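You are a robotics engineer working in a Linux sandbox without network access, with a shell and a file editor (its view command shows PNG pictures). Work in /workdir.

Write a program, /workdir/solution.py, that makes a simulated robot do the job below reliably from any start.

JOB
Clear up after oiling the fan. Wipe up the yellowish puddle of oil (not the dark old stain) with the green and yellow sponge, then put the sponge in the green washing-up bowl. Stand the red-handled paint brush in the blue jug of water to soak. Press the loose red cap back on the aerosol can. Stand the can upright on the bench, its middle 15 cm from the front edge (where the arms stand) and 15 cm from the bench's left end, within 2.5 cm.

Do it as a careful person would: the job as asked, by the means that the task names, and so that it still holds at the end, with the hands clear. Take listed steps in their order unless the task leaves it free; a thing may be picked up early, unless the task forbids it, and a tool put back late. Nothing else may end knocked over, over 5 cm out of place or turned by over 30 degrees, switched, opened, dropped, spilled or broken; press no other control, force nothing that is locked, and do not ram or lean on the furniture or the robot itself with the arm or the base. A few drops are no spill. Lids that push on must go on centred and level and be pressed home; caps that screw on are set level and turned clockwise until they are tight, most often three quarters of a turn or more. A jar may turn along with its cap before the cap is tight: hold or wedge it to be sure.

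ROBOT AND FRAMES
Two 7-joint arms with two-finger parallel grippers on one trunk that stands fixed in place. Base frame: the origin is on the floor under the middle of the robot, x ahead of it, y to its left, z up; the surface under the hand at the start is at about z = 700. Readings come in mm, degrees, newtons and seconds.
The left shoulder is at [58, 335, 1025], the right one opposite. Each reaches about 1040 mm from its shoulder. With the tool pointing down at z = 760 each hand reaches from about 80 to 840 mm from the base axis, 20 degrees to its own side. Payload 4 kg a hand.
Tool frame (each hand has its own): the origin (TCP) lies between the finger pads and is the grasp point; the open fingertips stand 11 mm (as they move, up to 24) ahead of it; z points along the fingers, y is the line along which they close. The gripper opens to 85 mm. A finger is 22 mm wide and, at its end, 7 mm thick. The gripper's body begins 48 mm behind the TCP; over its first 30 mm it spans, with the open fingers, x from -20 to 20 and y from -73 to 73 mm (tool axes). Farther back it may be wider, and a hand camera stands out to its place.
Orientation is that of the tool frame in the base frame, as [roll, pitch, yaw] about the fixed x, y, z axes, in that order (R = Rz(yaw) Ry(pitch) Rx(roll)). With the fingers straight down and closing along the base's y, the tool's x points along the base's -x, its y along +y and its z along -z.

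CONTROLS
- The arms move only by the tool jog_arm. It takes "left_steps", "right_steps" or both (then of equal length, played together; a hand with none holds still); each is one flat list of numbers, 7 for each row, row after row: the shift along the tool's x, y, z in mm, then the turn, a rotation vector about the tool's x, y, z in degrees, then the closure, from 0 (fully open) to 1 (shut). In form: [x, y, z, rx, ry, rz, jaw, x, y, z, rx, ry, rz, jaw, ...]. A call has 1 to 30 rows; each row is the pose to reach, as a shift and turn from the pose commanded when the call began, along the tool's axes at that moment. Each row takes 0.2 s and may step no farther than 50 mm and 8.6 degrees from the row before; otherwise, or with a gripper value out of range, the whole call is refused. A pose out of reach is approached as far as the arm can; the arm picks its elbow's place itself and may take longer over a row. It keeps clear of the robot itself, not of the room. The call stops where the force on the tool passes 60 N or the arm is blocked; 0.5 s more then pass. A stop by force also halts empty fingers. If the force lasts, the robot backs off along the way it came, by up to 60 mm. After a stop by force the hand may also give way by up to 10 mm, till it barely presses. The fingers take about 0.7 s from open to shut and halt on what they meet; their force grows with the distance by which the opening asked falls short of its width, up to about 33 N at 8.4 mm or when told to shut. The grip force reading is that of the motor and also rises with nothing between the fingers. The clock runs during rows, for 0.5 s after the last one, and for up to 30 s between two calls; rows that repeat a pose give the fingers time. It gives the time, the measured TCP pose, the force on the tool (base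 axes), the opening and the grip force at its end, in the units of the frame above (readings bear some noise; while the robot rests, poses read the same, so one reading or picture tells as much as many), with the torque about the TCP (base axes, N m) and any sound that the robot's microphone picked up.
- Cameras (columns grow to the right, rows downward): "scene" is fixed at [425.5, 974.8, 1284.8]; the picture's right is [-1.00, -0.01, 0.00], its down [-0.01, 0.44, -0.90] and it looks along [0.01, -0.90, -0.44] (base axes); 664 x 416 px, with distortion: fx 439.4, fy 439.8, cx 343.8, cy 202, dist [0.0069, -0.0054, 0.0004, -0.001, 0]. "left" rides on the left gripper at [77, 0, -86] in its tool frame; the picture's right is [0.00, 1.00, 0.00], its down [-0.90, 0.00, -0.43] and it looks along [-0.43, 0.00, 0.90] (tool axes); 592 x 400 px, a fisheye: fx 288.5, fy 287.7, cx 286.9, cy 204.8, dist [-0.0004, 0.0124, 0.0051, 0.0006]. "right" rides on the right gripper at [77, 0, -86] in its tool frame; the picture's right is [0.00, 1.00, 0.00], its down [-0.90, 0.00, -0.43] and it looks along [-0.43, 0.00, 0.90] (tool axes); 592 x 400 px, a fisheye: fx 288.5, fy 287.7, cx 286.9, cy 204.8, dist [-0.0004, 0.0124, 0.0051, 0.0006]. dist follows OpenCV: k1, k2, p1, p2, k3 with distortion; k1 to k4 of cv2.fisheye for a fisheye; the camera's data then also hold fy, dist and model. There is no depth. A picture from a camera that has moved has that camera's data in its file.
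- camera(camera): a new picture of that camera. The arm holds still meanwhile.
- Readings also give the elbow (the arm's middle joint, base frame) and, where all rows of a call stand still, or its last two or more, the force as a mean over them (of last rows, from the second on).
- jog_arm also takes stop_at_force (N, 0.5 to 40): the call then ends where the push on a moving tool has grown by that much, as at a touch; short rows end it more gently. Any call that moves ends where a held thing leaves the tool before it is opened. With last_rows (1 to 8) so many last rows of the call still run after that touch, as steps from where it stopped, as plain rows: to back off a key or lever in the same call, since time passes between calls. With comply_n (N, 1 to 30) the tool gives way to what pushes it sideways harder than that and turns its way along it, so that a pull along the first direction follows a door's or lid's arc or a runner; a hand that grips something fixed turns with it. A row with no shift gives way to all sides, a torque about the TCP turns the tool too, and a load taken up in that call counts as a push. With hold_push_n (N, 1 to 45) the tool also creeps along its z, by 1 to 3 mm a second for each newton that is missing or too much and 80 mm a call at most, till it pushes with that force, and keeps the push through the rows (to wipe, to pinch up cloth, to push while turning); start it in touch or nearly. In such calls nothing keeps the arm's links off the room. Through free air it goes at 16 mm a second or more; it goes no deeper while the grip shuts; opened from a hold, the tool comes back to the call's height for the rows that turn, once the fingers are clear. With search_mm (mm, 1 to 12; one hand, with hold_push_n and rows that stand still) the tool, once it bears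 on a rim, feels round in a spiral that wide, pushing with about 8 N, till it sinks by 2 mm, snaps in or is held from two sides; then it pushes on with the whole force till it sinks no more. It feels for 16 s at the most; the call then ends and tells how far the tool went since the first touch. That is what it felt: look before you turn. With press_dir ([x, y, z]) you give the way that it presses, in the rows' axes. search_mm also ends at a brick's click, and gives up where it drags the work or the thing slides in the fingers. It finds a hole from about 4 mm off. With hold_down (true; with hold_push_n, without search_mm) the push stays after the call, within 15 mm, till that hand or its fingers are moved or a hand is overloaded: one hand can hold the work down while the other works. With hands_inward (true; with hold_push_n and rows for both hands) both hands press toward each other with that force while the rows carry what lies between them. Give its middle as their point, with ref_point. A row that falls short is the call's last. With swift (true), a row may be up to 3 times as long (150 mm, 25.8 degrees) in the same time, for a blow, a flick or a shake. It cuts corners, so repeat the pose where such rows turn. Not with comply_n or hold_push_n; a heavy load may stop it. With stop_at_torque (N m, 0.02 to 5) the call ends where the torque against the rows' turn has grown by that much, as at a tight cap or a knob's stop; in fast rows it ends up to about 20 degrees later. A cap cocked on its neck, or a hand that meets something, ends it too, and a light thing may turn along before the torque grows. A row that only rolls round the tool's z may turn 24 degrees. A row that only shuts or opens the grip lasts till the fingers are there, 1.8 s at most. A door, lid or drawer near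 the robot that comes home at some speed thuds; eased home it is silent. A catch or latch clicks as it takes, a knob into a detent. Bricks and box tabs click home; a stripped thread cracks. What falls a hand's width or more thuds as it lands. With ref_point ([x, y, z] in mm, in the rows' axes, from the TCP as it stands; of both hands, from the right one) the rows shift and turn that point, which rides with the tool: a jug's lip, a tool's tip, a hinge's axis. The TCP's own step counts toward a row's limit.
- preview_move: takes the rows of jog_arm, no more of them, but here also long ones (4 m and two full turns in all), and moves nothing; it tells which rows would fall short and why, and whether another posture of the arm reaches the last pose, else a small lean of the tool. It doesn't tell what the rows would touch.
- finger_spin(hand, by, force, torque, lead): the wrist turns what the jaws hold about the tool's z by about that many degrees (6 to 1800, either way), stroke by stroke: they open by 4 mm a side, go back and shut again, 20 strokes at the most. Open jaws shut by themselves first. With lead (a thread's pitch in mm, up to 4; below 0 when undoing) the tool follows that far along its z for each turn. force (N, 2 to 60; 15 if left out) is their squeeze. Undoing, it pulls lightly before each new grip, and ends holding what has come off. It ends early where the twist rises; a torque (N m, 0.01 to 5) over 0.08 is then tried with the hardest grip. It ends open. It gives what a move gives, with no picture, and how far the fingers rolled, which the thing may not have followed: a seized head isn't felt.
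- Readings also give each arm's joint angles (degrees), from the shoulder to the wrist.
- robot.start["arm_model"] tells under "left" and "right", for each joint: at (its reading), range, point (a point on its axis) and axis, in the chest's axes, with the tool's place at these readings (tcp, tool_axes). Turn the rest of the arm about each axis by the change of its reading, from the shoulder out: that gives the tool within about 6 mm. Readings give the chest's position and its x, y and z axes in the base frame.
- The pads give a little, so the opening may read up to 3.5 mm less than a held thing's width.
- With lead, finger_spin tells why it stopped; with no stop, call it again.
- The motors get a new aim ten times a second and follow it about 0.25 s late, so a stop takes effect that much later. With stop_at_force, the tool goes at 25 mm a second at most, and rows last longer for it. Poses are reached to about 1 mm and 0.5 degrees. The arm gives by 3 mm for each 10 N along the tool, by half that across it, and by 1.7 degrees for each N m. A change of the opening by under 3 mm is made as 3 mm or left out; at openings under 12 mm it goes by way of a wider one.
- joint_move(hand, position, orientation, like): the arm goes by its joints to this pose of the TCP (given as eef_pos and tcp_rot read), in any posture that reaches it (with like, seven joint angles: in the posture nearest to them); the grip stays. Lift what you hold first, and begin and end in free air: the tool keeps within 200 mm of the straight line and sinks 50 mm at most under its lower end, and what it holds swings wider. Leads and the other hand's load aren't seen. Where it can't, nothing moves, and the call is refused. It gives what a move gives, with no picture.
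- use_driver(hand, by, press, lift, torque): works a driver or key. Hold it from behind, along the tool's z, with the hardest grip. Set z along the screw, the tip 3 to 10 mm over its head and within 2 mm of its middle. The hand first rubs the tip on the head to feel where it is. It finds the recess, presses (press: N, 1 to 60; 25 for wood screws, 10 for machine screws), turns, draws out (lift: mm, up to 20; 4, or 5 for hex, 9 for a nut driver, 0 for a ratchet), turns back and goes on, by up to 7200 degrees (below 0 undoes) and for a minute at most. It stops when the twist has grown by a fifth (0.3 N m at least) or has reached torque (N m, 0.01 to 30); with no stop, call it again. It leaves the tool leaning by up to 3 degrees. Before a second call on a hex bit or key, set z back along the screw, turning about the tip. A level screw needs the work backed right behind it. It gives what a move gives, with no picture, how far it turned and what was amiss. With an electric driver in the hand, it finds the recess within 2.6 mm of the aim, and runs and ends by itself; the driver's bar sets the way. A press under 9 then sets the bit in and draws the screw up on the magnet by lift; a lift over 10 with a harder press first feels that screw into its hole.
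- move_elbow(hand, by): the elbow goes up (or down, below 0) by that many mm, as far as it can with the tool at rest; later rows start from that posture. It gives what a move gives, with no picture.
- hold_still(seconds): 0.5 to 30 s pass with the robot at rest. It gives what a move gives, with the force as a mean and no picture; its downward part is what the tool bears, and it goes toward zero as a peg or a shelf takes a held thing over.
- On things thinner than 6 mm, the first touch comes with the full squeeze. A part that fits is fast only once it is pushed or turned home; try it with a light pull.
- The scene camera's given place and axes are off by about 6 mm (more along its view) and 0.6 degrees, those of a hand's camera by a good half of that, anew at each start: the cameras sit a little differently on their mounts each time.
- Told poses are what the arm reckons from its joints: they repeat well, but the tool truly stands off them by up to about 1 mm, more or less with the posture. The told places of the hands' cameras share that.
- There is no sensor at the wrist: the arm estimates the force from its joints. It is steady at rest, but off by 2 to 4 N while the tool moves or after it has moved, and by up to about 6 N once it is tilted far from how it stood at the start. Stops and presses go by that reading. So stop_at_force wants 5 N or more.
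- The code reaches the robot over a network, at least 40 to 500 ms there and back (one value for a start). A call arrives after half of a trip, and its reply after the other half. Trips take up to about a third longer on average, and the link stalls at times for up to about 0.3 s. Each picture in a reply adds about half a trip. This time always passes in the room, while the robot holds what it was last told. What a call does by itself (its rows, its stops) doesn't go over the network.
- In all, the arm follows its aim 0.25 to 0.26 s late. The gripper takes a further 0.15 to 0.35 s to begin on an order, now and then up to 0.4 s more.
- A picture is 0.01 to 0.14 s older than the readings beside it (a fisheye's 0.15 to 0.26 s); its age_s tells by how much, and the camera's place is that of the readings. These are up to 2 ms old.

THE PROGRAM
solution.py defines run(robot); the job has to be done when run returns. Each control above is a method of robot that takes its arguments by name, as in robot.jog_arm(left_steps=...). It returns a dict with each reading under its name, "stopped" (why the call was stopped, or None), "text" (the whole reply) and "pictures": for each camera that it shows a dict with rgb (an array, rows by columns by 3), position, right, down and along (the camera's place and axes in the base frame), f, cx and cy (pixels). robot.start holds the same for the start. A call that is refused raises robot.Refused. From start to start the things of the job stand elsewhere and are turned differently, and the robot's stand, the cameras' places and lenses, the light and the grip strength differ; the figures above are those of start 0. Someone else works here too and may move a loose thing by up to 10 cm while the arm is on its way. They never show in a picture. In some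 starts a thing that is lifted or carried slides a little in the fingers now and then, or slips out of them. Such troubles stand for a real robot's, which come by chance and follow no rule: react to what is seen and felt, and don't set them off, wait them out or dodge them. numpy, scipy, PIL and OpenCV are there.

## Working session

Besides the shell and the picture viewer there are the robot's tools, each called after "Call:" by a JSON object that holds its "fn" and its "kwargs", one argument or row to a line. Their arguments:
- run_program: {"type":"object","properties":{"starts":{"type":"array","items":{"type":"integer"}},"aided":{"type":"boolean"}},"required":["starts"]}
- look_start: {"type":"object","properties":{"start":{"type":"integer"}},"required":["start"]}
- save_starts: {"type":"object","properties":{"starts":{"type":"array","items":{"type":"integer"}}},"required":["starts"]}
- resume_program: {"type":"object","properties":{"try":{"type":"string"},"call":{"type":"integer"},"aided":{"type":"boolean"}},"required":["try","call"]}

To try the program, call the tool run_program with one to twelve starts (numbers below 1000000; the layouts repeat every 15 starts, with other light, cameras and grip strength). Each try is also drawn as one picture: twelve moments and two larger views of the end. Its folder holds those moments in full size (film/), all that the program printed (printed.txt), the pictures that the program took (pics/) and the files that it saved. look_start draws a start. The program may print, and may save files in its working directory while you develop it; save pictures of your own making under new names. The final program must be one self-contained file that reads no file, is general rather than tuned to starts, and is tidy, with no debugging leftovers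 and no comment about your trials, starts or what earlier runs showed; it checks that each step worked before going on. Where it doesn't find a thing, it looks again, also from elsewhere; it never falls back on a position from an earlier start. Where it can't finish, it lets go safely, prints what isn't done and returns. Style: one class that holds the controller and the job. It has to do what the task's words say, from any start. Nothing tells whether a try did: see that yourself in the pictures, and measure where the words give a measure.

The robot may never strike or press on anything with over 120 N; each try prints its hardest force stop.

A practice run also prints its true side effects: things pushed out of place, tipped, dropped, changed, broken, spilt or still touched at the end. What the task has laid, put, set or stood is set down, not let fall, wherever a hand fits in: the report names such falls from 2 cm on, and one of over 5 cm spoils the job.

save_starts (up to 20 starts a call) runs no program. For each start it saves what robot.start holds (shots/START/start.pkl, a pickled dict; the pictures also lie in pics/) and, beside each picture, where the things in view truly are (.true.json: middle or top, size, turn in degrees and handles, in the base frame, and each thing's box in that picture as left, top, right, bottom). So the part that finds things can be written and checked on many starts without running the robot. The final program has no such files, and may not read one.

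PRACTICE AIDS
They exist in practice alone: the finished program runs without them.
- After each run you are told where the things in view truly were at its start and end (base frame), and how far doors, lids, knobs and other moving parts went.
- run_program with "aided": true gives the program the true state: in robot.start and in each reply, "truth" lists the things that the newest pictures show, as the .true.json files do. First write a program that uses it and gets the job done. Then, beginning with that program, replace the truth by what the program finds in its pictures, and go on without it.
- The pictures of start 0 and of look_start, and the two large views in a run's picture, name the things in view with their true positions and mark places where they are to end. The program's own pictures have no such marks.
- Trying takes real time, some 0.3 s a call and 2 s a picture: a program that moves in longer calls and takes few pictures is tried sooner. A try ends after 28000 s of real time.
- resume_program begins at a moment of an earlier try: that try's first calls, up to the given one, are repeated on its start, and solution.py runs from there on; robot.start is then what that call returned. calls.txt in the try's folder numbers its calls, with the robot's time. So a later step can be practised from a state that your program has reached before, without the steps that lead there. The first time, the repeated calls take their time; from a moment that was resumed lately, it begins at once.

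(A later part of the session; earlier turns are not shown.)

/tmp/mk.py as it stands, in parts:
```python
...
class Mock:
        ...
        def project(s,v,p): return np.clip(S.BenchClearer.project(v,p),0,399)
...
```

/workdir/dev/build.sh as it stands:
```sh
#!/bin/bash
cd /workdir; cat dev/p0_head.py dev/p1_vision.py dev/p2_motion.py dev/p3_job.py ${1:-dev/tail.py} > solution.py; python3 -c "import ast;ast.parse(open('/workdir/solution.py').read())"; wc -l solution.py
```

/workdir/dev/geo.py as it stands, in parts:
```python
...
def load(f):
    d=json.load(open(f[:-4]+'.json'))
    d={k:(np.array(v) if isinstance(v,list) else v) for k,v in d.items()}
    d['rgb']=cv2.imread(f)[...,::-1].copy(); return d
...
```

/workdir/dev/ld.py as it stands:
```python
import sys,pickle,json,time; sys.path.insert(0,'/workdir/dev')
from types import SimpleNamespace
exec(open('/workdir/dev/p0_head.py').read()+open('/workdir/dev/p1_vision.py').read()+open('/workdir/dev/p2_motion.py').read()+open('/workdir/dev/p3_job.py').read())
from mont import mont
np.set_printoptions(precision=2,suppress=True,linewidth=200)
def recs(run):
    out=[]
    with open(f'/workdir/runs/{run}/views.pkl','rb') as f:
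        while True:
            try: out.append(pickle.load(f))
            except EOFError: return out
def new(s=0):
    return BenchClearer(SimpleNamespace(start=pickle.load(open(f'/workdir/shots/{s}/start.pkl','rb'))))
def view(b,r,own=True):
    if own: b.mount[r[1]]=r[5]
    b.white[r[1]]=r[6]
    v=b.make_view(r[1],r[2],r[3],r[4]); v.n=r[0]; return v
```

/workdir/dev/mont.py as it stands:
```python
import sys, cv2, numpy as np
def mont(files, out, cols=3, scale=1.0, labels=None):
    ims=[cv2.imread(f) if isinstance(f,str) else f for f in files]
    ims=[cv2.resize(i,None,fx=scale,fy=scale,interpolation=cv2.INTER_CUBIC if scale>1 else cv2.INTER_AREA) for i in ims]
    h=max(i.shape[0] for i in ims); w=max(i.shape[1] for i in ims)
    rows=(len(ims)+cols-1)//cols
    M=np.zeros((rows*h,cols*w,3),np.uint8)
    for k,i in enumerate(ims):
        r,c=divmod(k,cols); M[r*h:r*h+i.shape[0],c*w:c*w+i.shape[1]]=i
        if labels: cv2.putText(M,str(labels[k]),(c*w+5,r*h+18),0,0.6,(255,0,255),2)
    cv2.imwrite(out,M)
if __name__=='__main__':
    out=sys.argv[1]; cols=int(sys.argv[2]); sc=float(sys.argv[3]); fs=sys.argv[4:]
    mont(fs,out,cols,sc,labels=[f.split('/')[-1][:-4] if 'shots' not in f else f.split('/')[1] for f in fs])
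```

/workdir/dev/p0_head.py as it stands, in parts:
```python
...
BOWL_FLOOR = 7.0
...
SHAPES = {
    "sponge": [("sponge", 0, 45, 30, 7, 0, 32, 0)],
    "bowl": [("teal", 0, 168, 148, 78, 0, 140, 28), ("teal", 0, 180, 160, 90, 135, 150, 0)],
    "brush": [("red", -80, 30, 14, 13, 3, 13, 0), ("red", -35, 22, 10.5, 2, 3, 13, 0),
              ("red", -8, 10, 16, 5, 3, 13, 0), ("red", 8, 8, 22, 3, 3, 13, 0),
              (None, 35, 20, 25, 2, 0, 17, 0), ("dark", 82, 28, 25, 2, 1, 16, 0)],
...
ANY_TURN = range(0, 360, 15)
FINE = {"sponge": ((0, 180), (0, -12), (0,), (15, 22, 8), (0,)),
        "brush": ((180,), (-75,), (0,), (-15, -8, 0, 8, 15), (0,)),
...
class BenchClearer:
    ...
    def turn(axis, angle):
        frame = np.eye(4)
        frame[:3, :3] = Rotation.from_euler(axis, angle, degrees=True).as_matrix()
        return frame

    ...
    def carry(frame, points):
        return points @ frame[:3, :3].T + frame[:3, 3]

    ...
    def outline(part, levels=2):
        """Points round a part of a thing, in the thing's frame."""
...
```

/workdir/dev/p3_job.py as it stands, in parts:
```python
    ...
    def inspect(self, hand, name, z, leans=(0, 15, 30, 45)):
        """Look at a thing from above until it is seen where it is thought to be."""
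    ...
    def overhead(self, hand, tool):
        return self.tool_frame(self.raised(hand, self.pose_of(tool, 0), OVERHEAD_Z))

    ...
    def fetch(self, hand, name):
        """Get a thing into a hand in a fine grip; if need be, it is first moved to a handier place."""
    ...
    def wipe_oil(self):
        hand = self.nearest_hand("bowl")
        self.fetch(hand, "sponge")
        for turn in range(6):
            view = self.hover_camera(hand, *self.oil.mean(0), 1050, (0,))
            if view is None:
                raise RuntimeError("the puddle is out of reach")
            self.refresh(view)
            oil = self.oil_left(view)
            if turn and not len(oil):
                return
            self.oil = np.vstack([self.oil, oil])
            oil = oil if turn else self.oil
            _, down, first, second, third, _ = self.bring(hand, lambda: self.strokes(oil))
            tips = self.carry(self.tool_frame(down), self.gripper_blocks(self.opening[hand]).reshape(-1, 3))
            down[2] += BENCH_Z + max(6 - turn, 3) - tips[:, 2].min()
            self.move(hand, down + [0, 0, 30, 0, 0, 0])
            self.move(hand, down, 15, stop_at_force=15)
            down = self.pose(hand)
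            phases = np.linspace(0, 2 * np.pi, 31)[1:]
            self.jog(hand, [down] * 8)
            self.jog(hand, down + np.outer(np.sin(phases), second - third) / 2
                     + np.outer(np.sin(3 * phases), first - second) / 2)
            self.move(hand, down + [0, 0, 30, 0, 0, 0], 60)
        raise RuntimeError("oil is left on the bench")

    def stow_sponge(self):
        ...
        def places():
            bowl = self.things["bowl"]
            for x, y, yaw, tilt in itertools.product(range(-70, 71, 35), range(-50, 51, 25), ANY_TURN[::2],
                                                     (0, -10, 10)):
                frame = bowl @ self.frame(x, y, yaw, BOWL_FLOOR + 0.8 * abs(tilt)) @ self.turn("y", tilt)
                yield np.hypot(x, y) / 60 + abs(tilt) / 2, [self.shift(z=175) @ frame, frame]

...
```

```bash
cd /workdir && python3 - <<'EOF'
p=open('dev/p0_head.py').read()
p=p.replace('(0, -12), (0,), (15, 22, 8), (0,))','(0, -10), (0,), (20, 14, 27), (0,))')
open('dev/p0_head.py','w').write(p)
p=open('dev/p3_job.py').read()
old=p[p.index('            bowl = self.things["bowl"]\n            for x, y, yaw, tilt'):p.index('        self.fetch(hand, "sponge")\n        self.set_down')]
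p=p.replace(old,'''            bowl, hold = self.things["bowl"], self.load[hand][1]
            for x, y, yaw, tilt in itertools.product(range(-75, 76, 25), range(-60, 61, 30), ANY_TURN[::2],
                                                     (0, -10, 10)):
                frame = bowl @ self.frame(x, y, yaw, BOWL_FLOOR + 0.8 * abs(tilt)) @ self.turn("y", tilt)
                above = self.overhead(hand, frame @ np.linalg.inv(hold)) @ hold
                yield np.hypot(x, y) / 60 + abs(tilt) / 2, [above, frame]

''')
open('dev/p3_job.py','w').write(p)
EOF
dev/build.sh; for s in $(seq 0 14); do echo -n "$s: "; python3 dev/mock0.py $s 2>&1 | grep -E "Setback|^> (lift\(.*7[34][0-9]\.|drag|put_aside)|done|Error|Traceback" | sed -E 's/\],\[.*//; s/> //; s/lift\(//; s/\.[0-9]//g' | tr '\n' '|' | cut -c1-300; echo; done; python3 dev/mock0.py 5 | grep -A8 "> stow" | cut -c1-80
```

```text
1292 solution.py
0: right,[724, -188, 735, 25, 9, 4|put_aside(right,left)|left,[357, 150, 735, 0, 14, 0|left,[540, 30, 731, -105, -0, 0|The job is done.|

1: right,[746, -283, 735, 60, 4, 8|put_aside(right,left)|left,[408, 86, 736, 60, 10, 17|left,[590, -70, 731, -15, -0, -0|The job is done.|

2: left,[570, -254, 736, -16, 19, -5|right,[751, -161, 727, -7, 7, -1|left,[540, -20, 731, 0, 0, -0|The job is done.|

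3: right,[852, -8, 735, 34, 37, 25|put_aside(right,left)|left,[357, 150, 735, -0, 14, -0|right,[756, -152, 728, -23, 13, -5|left,[540, 30, 731, -15, -0, -0|The job is done.|

4: left,[635, -88, 736, -50, 12, -15|left,[590, 30, 731, -30, -0, -0|The job is done.|

5: left,[618, -197, 735, -27, 12, -6|left,[590, -70, 731, -30, -0, -0|The job is done.|

6: right,[825, -241, 736, -51, 21, -27|put_aside(right,left)|left,[362, 136, 736, 120, -10, 17|right,[742, -172, 727, 15, 7, 2|left,[540, -20, 731, -90, -0, 0|The job is done.|

7: right,[770, 40, 735, 83, 5, 44|put_aside(right,left)|left,[290, 146, 736, 90, 0, 20|left,[540, 30, 731, 0, 0, -0|The job is done.|

8: right,[890, 44, 743, -5, 45, 13|put_aside(right,left)|left,[407, 150, 735, 0, 14, 0|left,[590, 30, 731, 0, 0, -0|The job is done.|

9: right,[915, -174, 740, 5, 33, 11|put_aside(right,left)|left,[357, 100, 735, -0, 14, -0|left,[540, -20, 731, -45, -0, -0|The job is done.|

10: right,[782, -279, 735, -21, 9, -3|put_aside(right,left)|left,[357, 101, 735, -30, 12, -7|left,[540, -20, 731, -15, -0, -0|The job is done.|

11: left,[550, 106, 736, -142, 19, 15|put_aside(left,left)|left,[362, 143, 736, -120, -10, -17|left,[540, -20, 731, -90, -0, 0|The job is done.|

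12: right,[671, -282, 735, -90, -0, -10|put_aside(right,left)|left,[360, 136, 736, 90, 0, 20|left,[540, -20, 731, -15, -0, -0|The job is done.|

13: left,[752, -158, 736, -21, 25, -9|left,[540, -70, 731, -30, -0, -0|The job is done.|

14: right,[816, -140, 736, 70, 11, 32|put_aside(right,left)|left,[410, 136, 736, 90, 0, 20|left,[590, -20, 731, 0, 0, -0|The job is done.|

> stow_sponge()
#51 68s/2 l [778.4 86.2 940.0 4.0 14.0 1.0] F[0.0 0.0 0.0] o44 g5  
#52 69s/2 l [786.5 83.0 910.0 4.0 14.0 1.0] F[0.0 0.0 0.0] o44 g5  
#53 look left 
#54 71s/2 l [804.6 75.8 772.8 4.0 14.0 1.0] F[0.0 0.0 0.0] o44 g5  
#55 74s/2 l [808.5 74.3 742.8 4.0 14.0 1.0] F[0.0 0.0 0.0] o44 g5 [7] 
#56 76s/2 l [808.5 74.3 742.8 4.0 14.0 1.0] F[0.0 0.0 0.0] o82 g5  
#57 78s/2 l [792.8 73.2 805.9 4.0 14.0 1.0] F[0.0 0.0 0.0] o82 g5  
#58 79s/2 l [784.0 76.8 910.0 4.0 14.0 1.0] F[0.0 0.0 0.0] o82 g5  
```

```bash
cd /workdir && python3 - <<'EOF'
p=open('dev/p3_job.py').read()
p=p.replace('''        self.fetch(hand, "sponge")
        self.set_down''','''        self.fetch(hand, "sponge")
        self.inspect(hand, "bowl", 1110)
        self.set_down''')
open('dev/p3_job.py','w').write(p)
EOF
dev/build.sh; python3 dev/mock0.py 5 | tail -n 1
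```

```text
1293 solution.py
The job is done.
```

Call:
{"fn": "run_program", "kwargs": {
  "starts": [15,23,20,26]
}}

```text
start 15: the program ran to its end; ended at 268 s after 172 calls; force stops 0; side effects: none; picture: runs/006_start15/film.png
truly, at the start (base frame, mm): sponge middle [726.0, -188.0, 716.0]; washing up bowl middle [666.0, 276.0, 775.0], turned -5.0 degrees; paint brush middle [561.0, -172.0, 708.0], turned 76.0 degrees; measuring jug middle [313.0, -190.0, 772.0], turned 163.0 degrees; penetrating oil can middle [441.0, -35.0, 781.0], turned -79.0 degrees; clear left end of the bench top [475.0, 180.0, 700.0], turned -90.0 degrees; fourth rim clip of the small front guard middle [697.0, -373.0, 779.0], turned to 70.0 degrees (shut 0.0, open 70.0); lid middle [540.0, 30.0, 723.0], turned -90.0 degrees
truly, at the end (base frame, mm): sponge middle [662.0, 280.0, 720.0]; washing up bowl middle [666.0, 276.0, 775.0], turned -5.0 degrees; paint brush middle [336.0, -212.0, 801.0], turned 112.0 degrees; measuring jug middle [313.0, -190.0, 772.0], turned 163.0 degrees; penetrating oil can middle [371.0, 299.0, 781.0], turned -79.0 degrees; clear left end of the bench top [475.0, 180.0, 700.0], turned -90.0 degrees; lid middle [371.0, 299.0, 853.0], turned -82.0 degrees; fourth rim clip of the small front guard middle [697.0, -373.0, 779.0], turned to 70.0 degrees (shut 0.0, open 70.0)
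truly, parts that move: fourth rim clip of the small front guard turns from 0 (shut) to 70 (open) degrees: 70 at the start, 70 to 70 on the way, 70 at the end; fifth rim clip of the small front guard turns from 0 (shut) to 70 (open) degrees: 70 at the start, 70 to 70 on the way, 70 at the end; third rim clip of the small front guard turns from 0 (shut) to 70 (open) degrees: 70 at the start, 70 to 70 on the way, 70 at the end
the commanded pose now lies on the row's line, as far along as the tool got"}
#145 241s/704 l [436.5 -34.9 899.8 -89.7 0.1 -0.3] F[-0.6 1.9 1.2] o0.0 g26.4 [20] {'stopped': 'TOUCH', 'heard': 'snap', 'stopped in row 6 (left hand)': "the force on the tool changed by as much as was asked; the commanded pose now lies on the row's line, as far along as the tool got"}
#146 242s/705 l [437.0 -33.7 930.9 -89.7 0.0 -0.2] F[1.1 0.3 -1.3] o0.0 g19.8  
#147 244s/708 l [437.0 -33.8 930.8 -89.7 0.0 -0.2] F[1.0 0.3 -1.0] o85.1 g0.0  
> pick(left,capped can,FINE)
#149 246s/709 l [436.5 -34.2 943.2 -89.7 -0.1 0.5] F[0.5 0.6 -0.9] o85.1 g0.1  
#150 look left 
#151 247s/712 l [436.7 -34.0 943.0 -90.2 -0.0 -0.2] F[0.5 1.4 -0.6] o85.1 g0.0  
#152 look left 
  = relocate(capped can,v152) (437,-33,700 0d) q0.95
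#153 248s/715 l [437.2 -33.8 908.1 -90.2 -0.0 -0.2] F[0.4 -0.3 0.1] o85.1 g0.1  
#154 250s/717 l [436.7 -32.9 858.1 -89.7 -0.1 -0.1] F[1.3 0.2 0.3] o84.7 g0.0 [10] 
#155 252s/720 l [437.2 -32.8 858.8 -89.7 0.0 -0.2] F[2.4 -0.3 3.2] o65.5 g36.1  
> lift(left,[437.1, -33.3, 857.7, -90.0, -0.0, 0.0],[437.1, -33.3, 942.7, -90.0, -0.0, 0.0])
#156 look left 
#157 254s/724 l [437.0 -33.1 869.1 -90.2 -0.2 0.4] F[1.1 0.1 -3.2] o65.5 g36.0  
#158 look left 
  = lift(left,[437.1, -33.3, 857.7, -90.0, -0.0, 0.0],[437.1, -33.3, 942.7, -90.0, -0.0, 0.0]) None q0.07
  = pick(left,capped can,FINE) True q0.07
  = cap_can() None q0.07
> stand_can()
#160 257s/731 l [366.7 302.3 870.2 -89.7 0.0 0.0] F[0.2 0.5 -3.0] o65.5 g36.2  
#161 look left 
  = relocate(sponge,v161) (722,276,700 -94d) q0.67
  = refresh(v161) True q0.67
#163 259s/735 l [368.3 302.1 870.3 -89.7 0.4 -0.3] F[0.2 1.0 -3.1] o65.5 g35.8  
#164 look left 
#165 261s/740 l [368.5 302.5 858.7 -89.7 0.0 -0.7] F[0.3 0.2 -4.1] o65.5 g35.8 [7] {'stopped': 'TOUCH', 'stopped in row 7 (left hand)': "the force on the tool changed by as much as was asked; the commanded pose now lies on the row's line, as far along as the tool got"}
#166 262s/741 l [368.6 302.5 858.7 -89.7 -0.4 -0.3] F[0.8 -0.2 -0.7] o85.1 g0.0  
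#167 264s/743 l [368.0 302.6 924.1 -89.7 -0.3 -0.3] F[0.6 1.1 -0.5] o85.1 g0.0  
#169 265s/744 l [368.1 378.1 939.2 -89.9 0.2 -0.3] F[-0.4 1.0 -0.1] o85.1 g0.0  
#170 look left 
  = relocate(capped can,v170) (367,301,700 0d) q0.93
  = relocate(sponge,v170) (657,282,700 -96d) q0.90
  = refresh(v170) True q0.90
  = stand_can() None q0.90
#172 268s/748 l [399.8 429.8 1100.1 -89.9 0.1 0.2] F[-0.7 0.8 -1.2] o85.1 g0.1  
The job is done.

start 23: the program ran to its end; ended at 1149 s after 993 calls; force stops 0; side effects: none; picture: runs/006_start23/film.png
truly, at the start (base frame, mm): sponge middle [899.0, 47.0, 716.0]; washing up bowl middle [859.0, 274.0, 775.0], turned 86.0 degrees; paint brush middle [574.0, -136.0, 708.0], turned 88.0 degrees; measuring jug middle [343.0, -323.0, 772.0], turned -110.0 degrees; penetrating oil can middle [353.0, -46.0, 781.0], turned 26.0 degrees; clear left end of the bench top [525.0, 180.0, 700.0], turned -90.0 degrees
truly, at the end (base frame, mm): sponge middle [885.0, 10.0, 733.0]; washing up bowl middle [860.0, 281.0, 775.0], turned 86.0 degrees; paint brush middle [350.0, -329.0, 800.0], turned 96.0 degrees; measuring jug middle [343.0, -323.0, 772.0], turned -110.0 degrees; penetrating oil can middle [423.0, 298.0, 781.0], turned 26.0 degrees; clear left end of the bench top [525.0, 180.0, 700.0], turned -90.0 degrees; lid middle [423.0, 298.0, 853.0], turned -85.0 degrees
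truly, parts that move: fourth rim clip of the small front guard turns from 0 (shut) to 70 (open) degrees: 70 at the start, 70 to 70 on the way, 70 at the end; third rim clip of the small front guard turns from 0 (shut) to 70 (open) degrees: 70 at the start, 70 to 70 on the way, 70 at the end; spray bottle trigger turns from 0 (shut) to 20 (open) degrees: -0 at the start, -0 to -0 on the way, -0 at the end
-0.1 -0.0] F[1.5 -0.4 2.0] o0.0 g26.0 [6] {'stopped': 'TOUCH', 'stopped in row 13 (left hand)': "the force on the tool changed by as much as was asked; the commanded pose now lies on the row's line, as far along as the tool got"}
#969 1124s/1649 l [348.9 -49.1 899.5 -30.3 -0.2 -0.3] F[1.4 1.0 2.3] o0.0 g25.3 [20] {'stopped': 'TOUCH', 'heard': 'snap', 'stopped in row 5 (left hand)': "the force on the tool changed by as much as was asked; the commanded pose now lies on the row's line, as far along as the tool got"}
#970 1124s/1650 l [350.1 -48.3 930.9 -30.2 0.2 0.1] F[1.3 1.7 0.7] o0.0 g29.2  
#971 1127s/1652 l [350.1 -48.3 930.6 -30.2 0.2 0.1] F[1.1 1.3 0.9] o84.7 g0.0  
> pick(left,capped can,FINE)
#973 1128s/1653 l [349.5 -49.0 943.4 -29.7 0.3 0.1] F[2.4 1.4 2.2] o84.7 g0.0  
#974 look left 
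  = spot(jug,[v974]) None q0.45
  = relocate(jug,v974) None q0.45
#975 1129s/1655 l [349.4 -49.3 942.0 -30.1 -0.3 -0.1] F[0.5 0.2 1.0] o84.7 g0.0  
#976 look left 
  = relocate(capped can,v976) (349,-48,700 0d) q0.93
#977 1130s/1657 l [349.0 -47.9 908.4 -30.1 0.3 0.1] F[0.9 1.3 1.0] o84.7 g0.1  
#978 1133s/1660 l [348.6 -48.2 857.8 -30.1 -0.3 -0.1] F[2.3 0.7 1.2] o84.7 g0.2 [10] 
#979 1135s/1663 l [348.3 -48.1 858.2 -30.0 -0.1 -0.1] F[3.3 2.1 1.2] o65.1 g35.0  
> lift(left,[348.8, -47.9, 857.7, -30.0, -0.0, -0.0],[348.8, -47.9, 942.7, -30.0, -0.0, -0.0])
#980 look left 
#981 1136s/1666 l [349.0 -47.6 869.3 -30.0 -0.3 -0.1] F[0.6 1.1 -3.2] o65.1 g34.1  
#982 look left 
  = lift(left,[348.8, -47.9, 857.7, -30.0, -0.0, -0.0],[348.8, -47.9, 942.7, -30.0, -0.0, -0.0]) None q0.01
  = pick(left,capped can,FINE) True q0.01
  = cap_can() None q0.01
> stand_can()
#984 1140s/1674 l [419.8 300.0 871.7 -30.1 0.3 -0.1] F[1.3 -0.7 -1.6] o65.1 g34.5  
#985 look left 
#986 1142s/1679 l [419.5 299.7 857.9 -30.1 -0.1 -0.2] F[2.4 1.5 -1.2] o65.1 g34.8 [7] {'stopped': 'TOUCH', 'stopped in row 9 (left hand)': "the force on the tool changed by as much as was asked; the commanded pose now lies on the row's line, as far along as the tool got"}
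#987 1144s/1681 l [419.5 299.7 858.0 -30.1 -0.0 -0.2] F[2.6 1.4 1.4] o84.7 g0.0  
#988 1145s/1683 l [419.2 299.3 922.7 -30.1 -0.0 -0.2] F[0.5 1.0 0.4] o84.7 g0.0  
#990 1147s/1684 l [352.9 337.2 940.4 -30.0 -0.2 0.1] F[1.5 0.9 1.6] o84.7 g0.1  
#991 look left 
  = relocate(capped can,v991) (420,298,700 -0d) q0.94
#993 1149s/1687 l [399.9 430.1 1100.7 -29.7 -0.1 0.3] F[0.3 0.2 0.9] o84.7 g0.0  
Not done: wiping up the oil; putting the sponge in the bowl

start 20: the program ran to its end; ended at 706 s after 525 calls; force stops 0; side effects: none; picture: runs/006_start20/film.png
truly, at the start (base frame, mm): sponge middle [612.0, -194.0, 716.0]; washing up bowl middle [863.0, 53.0, 775.0], turned 94.0 degrees; paint brush middle [660.0, -280.0, 708.0], turned 5.0 degrees; measuring jug middle [340.0, -377.0, 772.0], turned 105.0 degrees; penetrating oil can middle [450.0, -170.0, 781.0], turned -90.0 degrees; clear left end of the bench top [525.0, 80.0, 700.0], turned -90.0 degrees; lid middle [590.0, -70.0, 723.0], turned -90.0 degrees
truly, at the end (base frame, mm): sponge middle [406.0, 91.0, 716.0]; washing up bowl middle [863.0, 53.0, 775.0], turned 94.0 degrees; paint brush middle [351.0, -416.0, 804.0], turned 98.0 degrees; measuring jug middle [340.0, -377.0, 772.0], turned 105.0 degrees; penetrating oil can middle [421.0, 199.0, 781.0], turned -90.0 degrees; clear left end of the bench top [525.0, 80.0, 700.0], turned -90.0 degrees; lid middle [421.0, 199.0, 853.0], turned -95.0 degrees
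truly, parts that move: fourth rim clip of the small front guard turns from 0 (shut) to 70 (open) degrees: 70 at the start, 70 to 70 on the way, 70 at the end; third rim clip of the small front guard turns from 0 (shut) to 70 (open) degrees: 70 at the start, 70 to 70 on the way, 70 at the end; spray bottle trigger turns from 0 (shut) to 20 (open) degrees: -0 at the start, -0 to -0 on the way, -0 at the end
 tool changed by as much as was asked; the commanded pose now lies on the row's line, as far along as the tool got"}
#499 672s/2777 l [448.9 -171.2 899.8 -30.4 0.3 -0.3] F[-1.3 -1.9 1.4] o0.0 g29.1 [20] {'stopped': 'TOUCH', 'heard': 'snap', 'stopped in row 7 (left hand)': "the force on the tool changed by as much as was asked; the commanded pose now lies on the row's line, as far along as the tool got"}
#500 673s/2778 l [447.8 -169.7 929.9 -29.8 -0.5 0.2] F[-1.7 -1.3 0.1] o0.0 g31.3  
#501 675s/2780 l [448.0 -169.9 930.6 -29.8 -0.5 0.2] F[-1.4 -1.0 1.1] o85.3 g0.1  
> pick(left,capped can,FINE)
#503 677s/2781 l [448.2 -169.5 941.8 -30.3 -0.1 -0.1] F[-3.0 -4.1 0.1] o85.3 g0.1  
#504 look left 
#505 678s/2783 l [448.0 -171.3 943.0 -29.9 0.2 0.3] F[-0.8 -2.0 0.2] o85.3 g0.0  
#506 look left 
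  = relocate(capped can,v506) (448,-170,700 0d) q0.85
#507 680s/2785 l [447.8 -170.7 908.4 -29.9 0.0 -0.1] F[-0.8 -1.9 1.4] o85.3 g0.0  
#508 682s/2787 l [447.9 -169.5 857.2 -29.8 -0.0 -0.1] F[-1.0 -2.2 1.7] o85.3 g0.1 [10] 
#509 684s/2790 l [448.2 -169.0 857.5 -30.3 0.0 -0.1] F[-1.5 -2.0 0.7] o66.0 g37.5  
> lift(left,[447.8, -169.9, 857.7, -30.0, -0.0, -0.0],[447.8, -169.9, 942.7, -30.0, -0.0, -0.0])
#510 look left 
#511 686s/2793 l [447.2 -170.3 870.4 -29.8 -0.0 -0.0] F[1.0 -1.1 -3.7] o66.0 g38.1  
#512 look left 
  = lift(left,[447.8, -169.9, 857.7, -30.0, -0.0, -0.0],[447.8, -169.9, 942.7, -30.0, -0.0, -0.0]) None q0.01
  = pick(left,capped can,FINE) True q0.01
  = cap_can() None q0.01
> stand_can()
#514 689s/2798 l [447.9 -170.0 1060.1 -29.8 -0.1 0.0] F[-1.0 -3.3 -3.2] o66.0 g37.4  
#515 692s/2804 l [418.3 200.8 1059.1 -30.3 0.1 -0.3] F[-1.2 -1.5 -2.4] o66.0 g38.2  
#516 695s/2808 l [418.7 200.6 870.1 -30.4 -0.0 -0.2] F[-1.0 -3.3 -0.8] o66.0 g38.0  
#517 look left 
#518 698s/2813 l [418.8 200.5 857.6 -30.4 -0.0 -0.2] F[-0.9 -2.9 -1.8] o66.0 g38.0 [7] {'stopped': 'TOUCH', 'stopped in row 8 (left hand)': "the force on the tool changed by as much as was asked; the commanded pose now lies on the row's line, as far along as the tool got"}
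#519 700s/2815 l [418.9 200.5 857.7 -30.4 -0.0 -0.2] F[-0.6 -2.5 0.7] o85.3 g0.0  
#520 702s/2818 l [418.6 201.0 921.5 -30.4 -0.0 -0.2] F[0.5 -3.0 -0.7] o85.3 g0.1  
#522 703s/2819 l [351.0 237.5 939.8 -29.8 0.2 0.1] F[-0.8 -2.4 0.8] o85.3 g0.1  
#523 look left 
  = relocate(capped can,v523) (419,200,700 -0d) q0.92
#525 706s/2823 l [400.6 430.1 1101.5 -29.8 0.0 0.2] F[-0.9 -1.8 0.5] o85.3 g0.0  
Not done: putting the sponge in the bowl

start 26: the program ran to its end; ended at 320 s after 195 calls; force stops 0; side effects: none; picture: runs/006_start26/film.png
truly, at the start (base frame, mm): sponge middle [554.0, 110.0, 716.0]; washing up bowl middle [740.0, 223.0, 775.0], turned -3.0 degrees; paint brush middle [682.0, -174.0, 708.0], turned -2.0 degrees; measuring jug middle [336.0, -301.0, 772.0], turned -94.0 degrees; penetrating oil can middle [283.0, -116.0, 781.0], turned -159.0 degrees; clear left end of the bench top [475.0, 130.0, 700.0], turned -90.0 degrees
truly, at the end (base frame, mm): sponge middle [736.0, 224.0, 720.0]; washing up bowl middle [740.0, 223.0, 775.0], turned -3.0 degrees; paint brush middle [340.0, -260.0, 802.0], turned -82.0 degrees; measuring jug middle [336.0, -301.0, 772.0], turned -94.0 degrees; penetrating oil can middle [371.0, 250.0, 781.0], turned -158.0 degrees; clear left end of the bench top [475.0, 130.0, 700.0], turned -90.0 degrees; lid middle [371.0, 250.0, 853.0], turned -71.0 degrees; fourth rim clip of the small front guard middle [697.0, -423.0, 779.0], turned to 70.0 degrees (shut 0.0, open 70.0)
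truly, parts that move: fourth rim clip of the small front guard turns from 0 (shut) to 70 (open) degrees: 70 at the start, 70 to 70 on the way, 70 at the end; third rim clip of the small front guard turns from 0 (shut) to 70 (open) degrees: 70 at the start, 70 to 70 on the way, 70 at the end
 l [283.8 -117.8 918.6 -29.9 -0.3 0.2] F[-0.2 0.3 0.3] o0.0 g24.2  
#170 289s/740 l [283.3 -118.3 900.6 -29.9 0.3 0.2] F[-0.3 0.0 0.8] o0.0 g23.9 [6] {'stopped': 'TOUCH', 'stopped in row 13 (left hand)': "the force on the tool changed by as much as was asked; the commanded pose now lies on the row's line, as far along as the tool got"}
#171 291s/743 l [282.8 -118.1 899.3 -30.0 0.2 -0.2] F[-0.8 0.4 1.3] o0.0 g23.6 [20] {'stopped': 'TOUCH', 'heard': 'snap', 'stopped in row 6 (left hand)': "the force on the tool changed by as much as was asked; the commanded pose now lies on the row's line, as far along as the tool got"}
#172 292s/745 l [283.2 -117.4 931.0 -29.9 -0.2 0.0] F[-0.2 -0.7 0.3] o0.0 g23.9  
#173 294s/747 l [283.2 -117.5 931.0 -29.9 -0.3 0.1] F[-0.2 -0.6 0.5] o85.1 g0.1  
> pick(left,capped can,FINE)
#175 296s/749 l [282.8 -118.4 942.8 -29.9 0.2 0.2] F[0.0 0.0 -0.7] o85.1 g0.1  
#176 look left 
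#177 297s/752 l [283.8 -117.0 942.8 -30.0 0.3 -0.3] F[0.3 0.2 -0.1] o85.1 g0.0  
#178 look left 
  = relocate(capped can,v178) (281,-117,700 0d) q0.94
#179 298s/754 l [280.6 -117.5 908.4 -29.9 -0.3 0.1] F[1.0 0.0 -0.6] o85.1 g0.1  
#180 301s/757 l [281.0 -117.5 857.8 -29.9 -0.2 0.1] F[-0.4 0.2 0.7] o85.1 g0.0 [10] 
#181 303s/761 l [281.4 -116.6 857.9 -29.9 -0.3 0.1] F[-0.2 0.5 0.6] o65.5 g33.0  
> lift(left,[281.2, -117.2, 857.7, -30.0, -0.0, -0.0],[281.2, -117.2, 942.7, -30.0, -0.0, -0.0])
#182 look left 
#183 305s/765 l [281.1 -117.7 869.0 -29.9 0.3 -0.3] F[-0.1 -0.4 -3.7] o65.5 g32.8  
#184 look left 
  = lift(left,[281.2, -117.2, 857.7, -30.0, -0.0, -0.0],[281.2, -117.2, 942.7, -30.0, -0.0, -0.0]) None q0.05
  = pick(left,capped can,FINE) True q0.05
  = cap_can() None q0.05
> stand_can()
#186 309s/773 l [370.2 251.0 870.7 -30.0 -0.4 0.2] F[0.5 -0.4 -3.1] o65.5 g33.0  
#187 look left 
#188 311s/779 l [368.9 250.3 858.1 -30.1 -0.4 0.3] F[-0.2 -0.3 -3.1] o65.5 g33.3 [7] {'stopped': 'TOUCH', 'stopped in row 8 (left hand)': "the force on the tool changed by as much as was asked; the commanded pose now lies on the row's line, as far along as the tool got"}
#189 313s/781 l [368.9 250.3 858.2 -30.1 -0.4 0.3] F[-0.2 -0.3 -0.2] o85.1 g0.0  
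#190 315s/783 l [368.4 249.8 922.7 -30.1 -0.2 0.2] F[-0.2 -0.3 0.1] o85.1 g0.0  
#192 317s/786 l [329.9 316.7 940.7 -60.2 0.3 -0.2] F[0.2 -0.8 -0.2] o85.1 g0.1  
#193 look left 
  = relocate(capped can,v193) (370,252,700 -0d) q0.94
#195 320s/791 l [400.5 430.1 1098.9 -59.6 -0.3 0.1] F[0.0 -0.9 0.1] o85.1 g0.1  
The job is done.
```

```bash
cd /workdir && cat > dev/lg.sh <<'EOF'
#!/bin/bash
# lg.sh run from to  : compact log
f=/workdir/runs/$1/trace.txt; [ -f $f ] || f=/workdir/runs/$1/printed.txt
sed -E "s/, 'stopped in row.*/}/; s/\{'stopped': 'TOUCH'\}/TOUCH/; s/([0-9])\.[0-9]( |\]|,)/\1\2/g; s/s\/[0-9]+ /s /" $f | awk -v a=${2:-0} -v b=${3:-99999} '/^#/{n=substr($1,2)+0} n>=a && n<=b' | cut -c1-${4:-130}
EOF
chmod +x dev/lg.sh; dev/lg.sh 006_start23 20 75; grep Setback runs/006_start23/printed.txt; echo; grep Setback runs/006_start20/printed.txt;  dev/lg.sh 006_start20 50 100 | grep -v "^#.* [lr] "
```

```text
#20 27s l [502 7 915 -70 5 -13] F[0 -0 1] o85 g0  
#21 look left 
#23 31s l [627 61 1077 0 14 -0] F[1 0 2] o85 g0  
#24 look left 
  = spot(bowl,[v,v,v]) (860,274,700 87d) q0.95
  = spot(jug,[v,v,v]) (345,-311,700 -109d) q0.80
  = spot(cap,[v,v,v]) (588,30,700 9d) q0.94
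  = spot(brush,[v,v,v]) (573,-138,700 89d) q0.89
  = spot(sponge,[v,v,v]) (898,46,700 166d) q0.91
  = spot(can,[v,v,v]) (352,-46,700 0d) q0.47
> search(bench's corner,fn,[v,v,v])
  = spot_corner([v,v,v]) (270,450,700 -0d) q0.19
  = search(bench's corner,fn,[v,v,v]) (270,450,700 -0d) q0.19
> search(puddle,fn,[v,v,v])
  = spot_puddle([v,v,v]) [747 pts [398, 69]] 
  = search(puddle,fn,[v,v,v]) [747 pts [398, 69]] 
> wipe_oil()
> pick(left,sponge,FINE)
> pick(right,sponge,ROUGH)
#26 56s l [399 430 1100 0 0 0] F[0 0 1] o82 g0  
#28 62s r [828 27 939 -6 45 12] F[-2 -1 -1] o82 g0  
#29 63s r [830 26 908 -6 45 12] F[-2 -1 -1] o82 g0  
#30 look right 
#31 64s r [829 27 801 -6 45 12] F[-2 -1 -1] o82 g0  
#32 look right 
  = relocate(sponge,v32) (901,48,700 166d) q0.88
#33 66s r [856 35 777 -6 45 12] F[-2 -0 -1] o82 g0  
#34 68s r [892 46 743 -6 45 12] F[-2 -0 -1] o82 g0 [10] 
#35 71s r [892 45 744 -6 45 13] F[-2 -1 -0] o42 g2  
> lift(right,[892, 45, 743, -6, 45, 12],[832, 28, 800, -6, 45, 12])
#36 72s r [892 46 752 -6 45 13] F[-2 -1 -1] o44 g0  
Setback: the sponge slipped out of the right hand
> withdraw()
#37 76s r [892 46 950 -6 45 13] F[-2 -0 -1] o59 g0  
> wipe_oil()
> pick(left,sponge,FINE)
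> search(sponge,fn)
#39 81s r [322 -40 1073 0 0 -0] F[-0 -2 -0] o59 g0  
#40 look right 
  = spot(sponge,[v40]) (444,480,700 5d) q0.72
  = search(sponge,fn) (444,480,700 5d) q0.72
#42 84s r [399 -430 1099 0 -0 -0] F[-0 -0 -0] o59 g0  
#44 87s l [420 479 910 4 13 1] F[-0 0 0] o82 g0  
#45 look left 
  = spot(sponge,[v45]) None q0.45
  = relocate(sponge,v45) None q0.45
#46 88s l [421 478 817 4 14 1] F[1 -0 0] o82 g0  
#47 look left 
  = spot(sponge,[v47]) None q0.45
  = relocate(sponge,v47) None q0.45
> search(sponge,fn)
#49 91s l [344 478 1074 -0 0 0] F[0 0 -0] o82 g0  
#50 look left 
  = spot(sponge,[v50]) None q0.45
#52 95s l [322 38 1074 -0 0 -0] F[0 0 1] o82 g0  
#53 look left 
  = spot(sponge,[v50,v53]) None q0.45
#55 98s l [628 61 1057 0 14 0] F[0 1 0] o82 g0  
#56 look left 
  = spot(sponge,[v50,v53,v56]) (901,61,700 167d) q0.96
  = search(sponge,fn) (901,61,700 167d) q0.96
  = pick(left,sponge,FINE) False q0.96
> pick(left,sponge,ROUGH)
> pick(right,sponge,ROUGH)
> drag_nearer(left,sponge)
#58 103s l [880 52 910 22 55 22] F[-1 1 1] o0 g26  
#59 look left 
#60 105s l [882 53 774 22 55 22] F[0 0 1] o0 g27  
#61 109s l [881 52 741 21 56 22] F[1 0 5] o0 g25 [7] TOUCH
#62 115s l [790 -25 739 21 55 22] F[0 0 1] o0 g27 [18] 
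#63 116s l [790 -25 784 21 55 22] F[-0 0 1] o0 g27  
#65 118s l [790 -25 909 21 55 22] F[0 0 0] o85 g0  
#66 122s l [789 -5 967 -30 26 -14] F[1 0 1] o85 g0  
#67 look left 
  = spot(sponge,[v67]) None q0.45
  = relocate(sponge,v67) None q0.45
  = spot(sponge,[v67]) None q0.45
  = relocate(sponge,v67) None q0.45
> search(sponge,fn)
#69 124s l [769 6 1047 -30 25 -15] F[0 0 2] o85 g0  
#70 look left 
  = spot(sponge,[v70]) None q0.45
#72 128s l [332 77 1073 -29 0 0] F[0 -1 0] o85 g0  
#73 look left 
  = spot(sponge,[v70,v73]) None q0.45
#75 131s l [635 85 1054 -30 12 -7] F[1 -0 1] o85 g0  
Setback: the sponge slipped out of the right hand
Setback: the sponge can't be made out
Setback: the sponge can't be gripped
Setback: the sponge can't be made out
Setback: the sponge can't be gripped
Setback: the sponge can't be gripped
Setback: the sponge can't be gripped
Setback: the sponge can't be gripped

Setback: the bowl can't be made out
Setback: the bowl can't be made out
Setback: the bowl can't be made out
Setback: the bowl can't be made out
Setback: the jug can't be made out
#52 look left 
  = spot(bowl,[v52]) None q0.45
  = relocate(bowl,v52) None q0.45
> search(bowl,fn)
#55 look left 
  = spot(bowl,[v55]) None q0.45
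#58 look left 
  = spot(bowl,[v55,v58]) None q0.45
#61 look left 
  = spot(bowl,[v55,v58,v61]) (862,52,700 94d) q0.85
  = search(bowl,fn) (862,52,700 94d) q0.85
#64 look left 
  = spot(bowl,[v64]) None q0.45
  = relocate(bowl,v64) None q0.45
> search(bowl,fn)
#67 look left 
  = spot(bowl,[v67]) None q0.45
#70 look left 
  = spot(bowl,[v67,v70]) None q0.45
#73 look left 
  = spot(bowl,[v67,v70,v73]) (862,53,700 94d) q0.85
  = search(bowl,fn) (862,53,700 94d) q0.85
#76 look left 
  = spot(bowl,[v76]) None q0.45
  = relocate(bowl,v76) None q0.45
> search(bowl,fn)
#79 look left 
  = spot(bowl,[v79]) None q0.45
#82 look left 
  = spot(bowl,[v79,v82]) None q0.45
#85 look left 
  = spot(bowl,[v79,v82,v85]) (862,52,700 94d) q0.85
  = search(bowl,fn) (862,52,700 94d) q0.85
#88 look left 
  = spot(bowl,[v88]) None q0.45
  = relocate(bowl,v88) None q0.45
> search(bowl,fn)
#91 look left 
  = spot(bowl,[v91]) None q0.45
#94 look left 
  = spot(bowl,[v91,v94]) None q0.45
#97 look left 
  = spot(bowl,[v91,v94,v97]) (862,53,700 94d) q0.85
  = search(bowl,fn) (862,53,700 94d) q0.85
#100 look left 
  = spot(bowl,[v100]) None q0.45
  = relocate(bowl,v100) None q0.45
Setback: the bowl can't be made out
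> withdraw()
```

View /workdir/runs/006_start23/film.png

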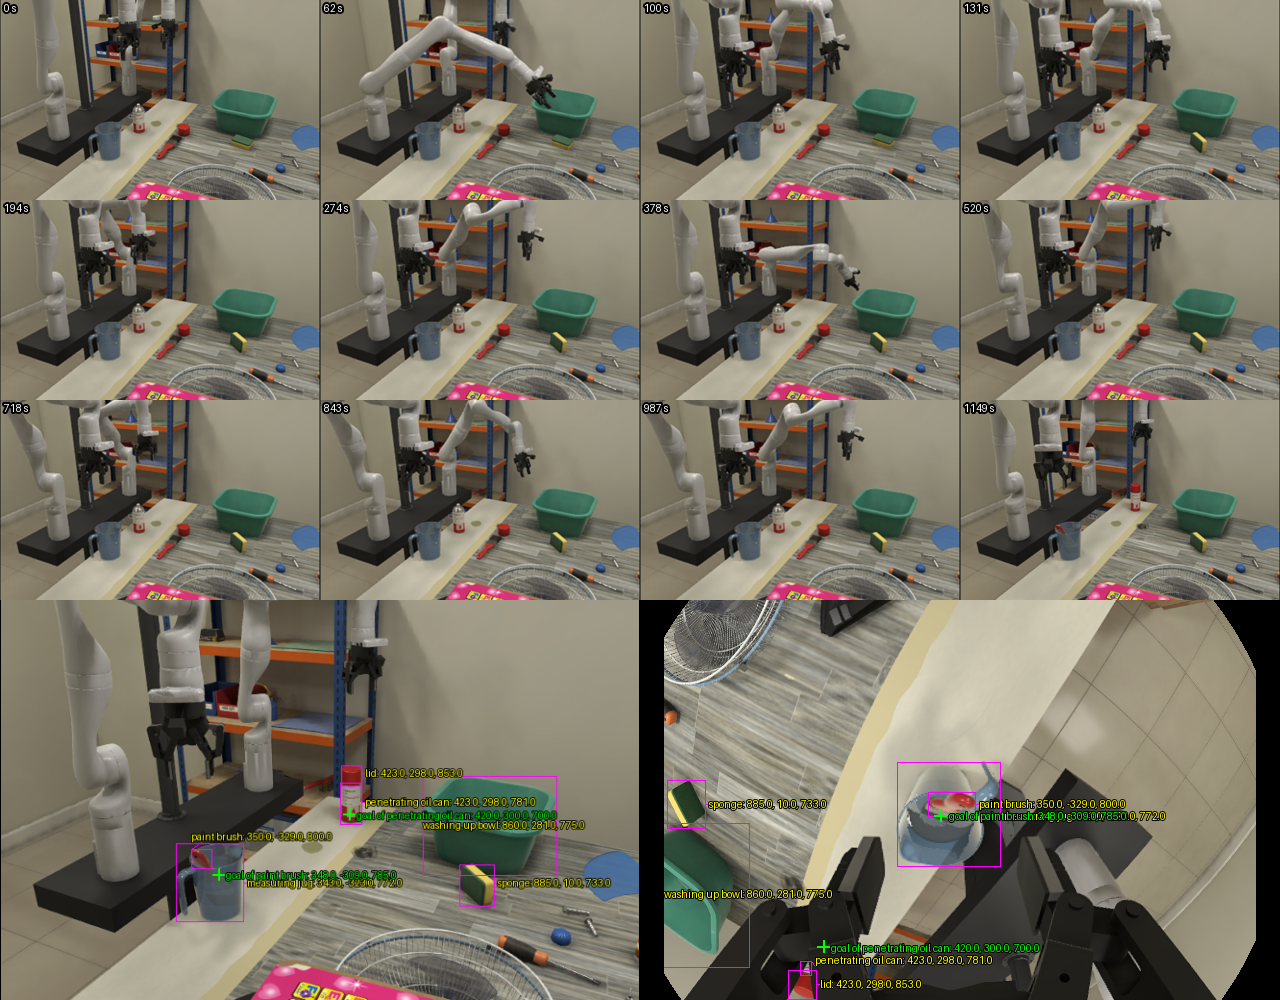

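```bash
cd /workdir && for r in 15 26 20; do echo == $r; dev/lg.sh 006_start$r 25 999 | grep -E "SLID|refresh|oil_left|soak_brush\(\) |nozzle|relocate\((jug|bowl|can,|brush|sponge|cap)" | grep -v "bowl.*None" | head -24 | cut -c1-100; done; dev/lg.sh 006_start15 46 66
```

```text
== 15
  = relocate(sponge,v31) (729,-187,700 25d) q0.78
  = relocate(can,v51) (440,-38,700 0d) q0.47
  = relocate(sponge,v53) (353,151,700 -1d) q0.82
  = oil_left(v61) [4460 pts [345, 71]] 
#65 look left SLID [4, -0, -0][0, -0, -0]
  = relocate(can,v65) (440,-38,700 0d) q0.47
  = relocate(can,v68) (440,-38,700 0d) q0.47
  = oil_left(v76) [] 
  = relocate(bowl,v79) (663,276,700 -5d) q0.91
  = relocate(sponge,v88) (660,278,700 -95d) q0.72
  = relocate(sponge,v93) None q0.45
  = relocate(brush,v95) (562,-172,700 76d) q0.75
#104 look right SLID [3, 0, -0][0, -3, -0]
  = relocate(jug,v104) (326,-194,700 163d) q0.56
  = relocate(jug,v104) (326,-194,700 163d) q0.56
  = relocate(can,v104) (442,-32,700 0d) q0.46
  = soak_brush() None q[0.69,0.42]
  = relocate(can,v120) None q0.31
  = relocate(sponge,v120) None q0.45
  = relocate(cap,v122) (537,32,700 5d) q0.96
  = nozzle_from_above(v131,(440,-34,700 0d)) (436,-35,700 0d) q0.33
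  = relocate(can,v131) (436,-34,700 0d) q0.36
  = relocate(capped can,v141) (437,-34,700 0d) q0.86
  = relocate(capped can,v152) (437,-33,700 0d) q0.95
== 26
  = relocate(sponge,v30) (553,109,700 37d) q0.80
  = relocate(sponge,v50) (358,141,700 61d) q0.76
  = oil_left(v58) [3678 pts [350, 19]] 
  = oil_left(v69) [] 
  = relocate(bowl,v72) (738,223,700 -2d) q0.87
  = relocate(can,v72) (280,-120,700 0d) q0.49
  = relocate(cap,v75) None q0.45
  = relocate(sponge,v81) (735,222,700 148d) q0.77
  = relocate(sponge,v87) None q0.45
  = relocate(brush,v89) (683,-173,700 -2d) q0.74
  = relocate(brush,v97) (663,-95,700 7d) q0.80
  = relocate(sponge,v97) None q0.45
  = refresh(v97) True q0.45
  = relocate(sponge,v100) None q0.45
  = relocate(brush,v102) (664,-96,700 7d) q0.73
#111 look right SLID [6, -0, 0][0, -5, 0]
  = relocate(jug,v111) (337,-287,700 -94d) q0.49
  = relocate(jug,v111) (337,-287,700 -94d) q0.49
  = relocate(sponge,v111) None q0.45
  = relocate(sponge,v114) None q0.45
  = soak_brush() None q[0.74,0.40]
  = relocate(sponge,v126) (737,236,700 145d) q0.69
  = refresh(v126) True q0.69
  = relocate(cap,v131) (538,-19,700 3d) q0.89
== 20
  = relocate(sponge,v29) (613,-195,700 152d) q0.73
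#38 look left SLID [-1, 0, 14][-0, -0, 0]
  = oil_left(v38) [3625 pts [398, -31]] 
  = relocate(can,v41) (450,-170,700 0d) q0.42
  = oil_left(v49) [] 
  = relocate(sponge,v123) (408,91,700 151d) q0.83
#135 look left SLID [0, -0, 7][0, 0, 0]
  = relocate(sponge,v203) (408,90,700 150d) q0.89
#212 look left SLID [1, 0, 6][0, -0, -0]
  = relocate(sponge,v283) (405,91,700 150d) q0.82
#301 look left SLID [0, 0, 6][-0, -0, 0]
  = relocate(brush,v358) (661,-281,700 5d) q0.74
  = relocate(jug,v367) None q0.45
  = relocate(jug,v367) None q0.45
  = relocate(can,v367) (450,-172,700 0d) q0.49
  = relocate(jug,v373) (345,-392,700 106d) q0.47
  = relocate(can,v373) (452,-172,700 0d) q0.49
  = relocate(jug,v373) (345,-392,700 106d) q0.47
  = refresh(v373) True q0.47
  = relocate(jug,v376) None q0.45
  = relocate(can,v376) (452,-172,700 0d) q0.49
  = relocate(jug,v376) None q0.45
  = relocate(jug,v382) (344,-392,700 106d) q0.47
  = relocate(can,v382) (452,-172,700 0d) q0.49
#47 90s r [345 152 909 0 10 -0] F[-1 0 0] o82 g0  
#48 94s r [400 -430 1099 -0 0 0] F[-1 1 -1] o82 g0  
#50 98s l [335 152 909 0 13 0] F[-0 1 1] o82 g0  
#51 look left 
  = relocate(can,v51) (440,-38,700 0d) q0.47
#52 100s l [334 153 818 0 13 -0] F[1 1 0] o82 g0  
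#53 look left 
  = relocate(sponge,v53) (353,151,700 -1d) q0.82
#54 101s l [338 151 785 -0 14 -0] F[0 2 0] o82 g0  
#55 104s l [350 149 736 -0 14 -0] F[0 1 0] o82 g0 [10] 
#56 106s l [350 149 737 -0 14 -0] F[-0 1 4] o46 g6  
> lift(left,[350, 150, 735, -0, 14, -0],[330, 150, 818, -0, 14, -0])
#57 106s l [350 150 744 -0 13 -0] F[-0 1 0] o45 g4  
#58 108s l [330 151 828 -0 13 -0] F[0 1 -0] o45 g4  
  = pick(left,sponge,FINE) True 
#60 110s l [269 69 963 -0 0 0] F[0 0 -0] o45 g4  
#61 look left 
  = oil_left(v61) [4460 pts [345, 71]] 
#63 116s l [345 77 940 -105 -3 -13] F[0 0 -1] o45 g4  
#64 117s l [344 75 887 -104 -3 -14] F[2 1 0] o45 g4  
#65 look left SLID [4, -0, -0][0, -0, -0]
  = relocate(can,v65) (440,-38,700 0d) q0.47
```

```bash
cd /workdir && cat > dev/pv.py <<'EOF'
# pv.py cols scale run:n,n,n ...  -> /tmp/m.png  (pictures by call number, with things drawn if n ends with +)
import sys; sys.path.insert(0,'/workdir/dev')
from ld import *
ims=[];lab=[]
for a in sys.argv[3:]:
    run,ns=a.split(':'); R={r[0]:r for r in recs(run)}; b=new(0)
    for n in ns.split(','):
        r=R[int(n.rstrip('+'))]; im=np.ascontiguousarray(r[2]['rgb'][...,::-1])
        if n.endswith('+'):
            v=view(b,r); T=dict(r[7])
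            if r[8]: T[r[8][0]]=r[3]@r[8][1]
            for name,f in T.items():
                for part in SHAPES[name]:
                    px=b.project(v,b.carry(f,b.outline(part))).astype(np.int32)
                    cv2.polylines(im,[cv2.convexHull(px)],True,(255,0,255),1)
        ims.append(im); lab.append(run.split('start')[1]+':'+n)
mont(ims,'/tmp/m.png',int(sys.argv[1]),float(sys.argv[2]),lab)
EOF
grep -n "jug" runs/006_start20/printed.txt | head -8 | cut -c1-100; grep -E "oil_left" runs/006_start*/printed.txt
```

```text
19:  = spot(jug,[v,v,v]) (344,-392,700 106d) q0.68
458:  = spot(jug,[v367]) None q0.45
459:  = relocate(jug,v367) None q0.45
460:  = spot(jug,[v367]) None q0.45
461:  = relocate(jug,v367) None q0.45
463:> search(jug,fn)
466:  = spot(jug,[v370]) (329,-382,700 146d) q0.51
467:  = search(jug,fn) (329,-382,700 146d) q0.51
runs/006_start15/printed.txt:  = oil_left(v61) [4460 pts [345.0, 71.0]] 
runs/006_start15/printed.txt:  = oil_left(v76) [] 
runs/006_start20/printed.txt:  = oil_left(v38) [3625 pts [398.0, -31.0]] 
runs/006_start20/printed.txt:  = oil_left(v49) [] 
runs/006_start26/printed.txt:  = oil_left(v58) [3678 pts [350.0, 19.0]] 
runs/006_start26/printed.txt:  = oil_left(v69) [] 
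```

```bash
cd /workdir && grep -B3 "soak_brush() None" runs/006_start15/printed.txt | cut -c1-60; python3 dev/pv.py 3 1 006_start15:104+,131,76 006_start26:111+,69 006_start20:367+,52+,49,38+
```

```text
#113 199s/633 r [312.6 -168.3 929.1 -59.8 30.4 -52.5] F[-0.2
#114 look right 
#115 200s/635 r [312.1 -168.7 1000.6 -59.7 30.7 -52.6] F[0.1
  = soak_brush() None q[0.69,0.42]
```

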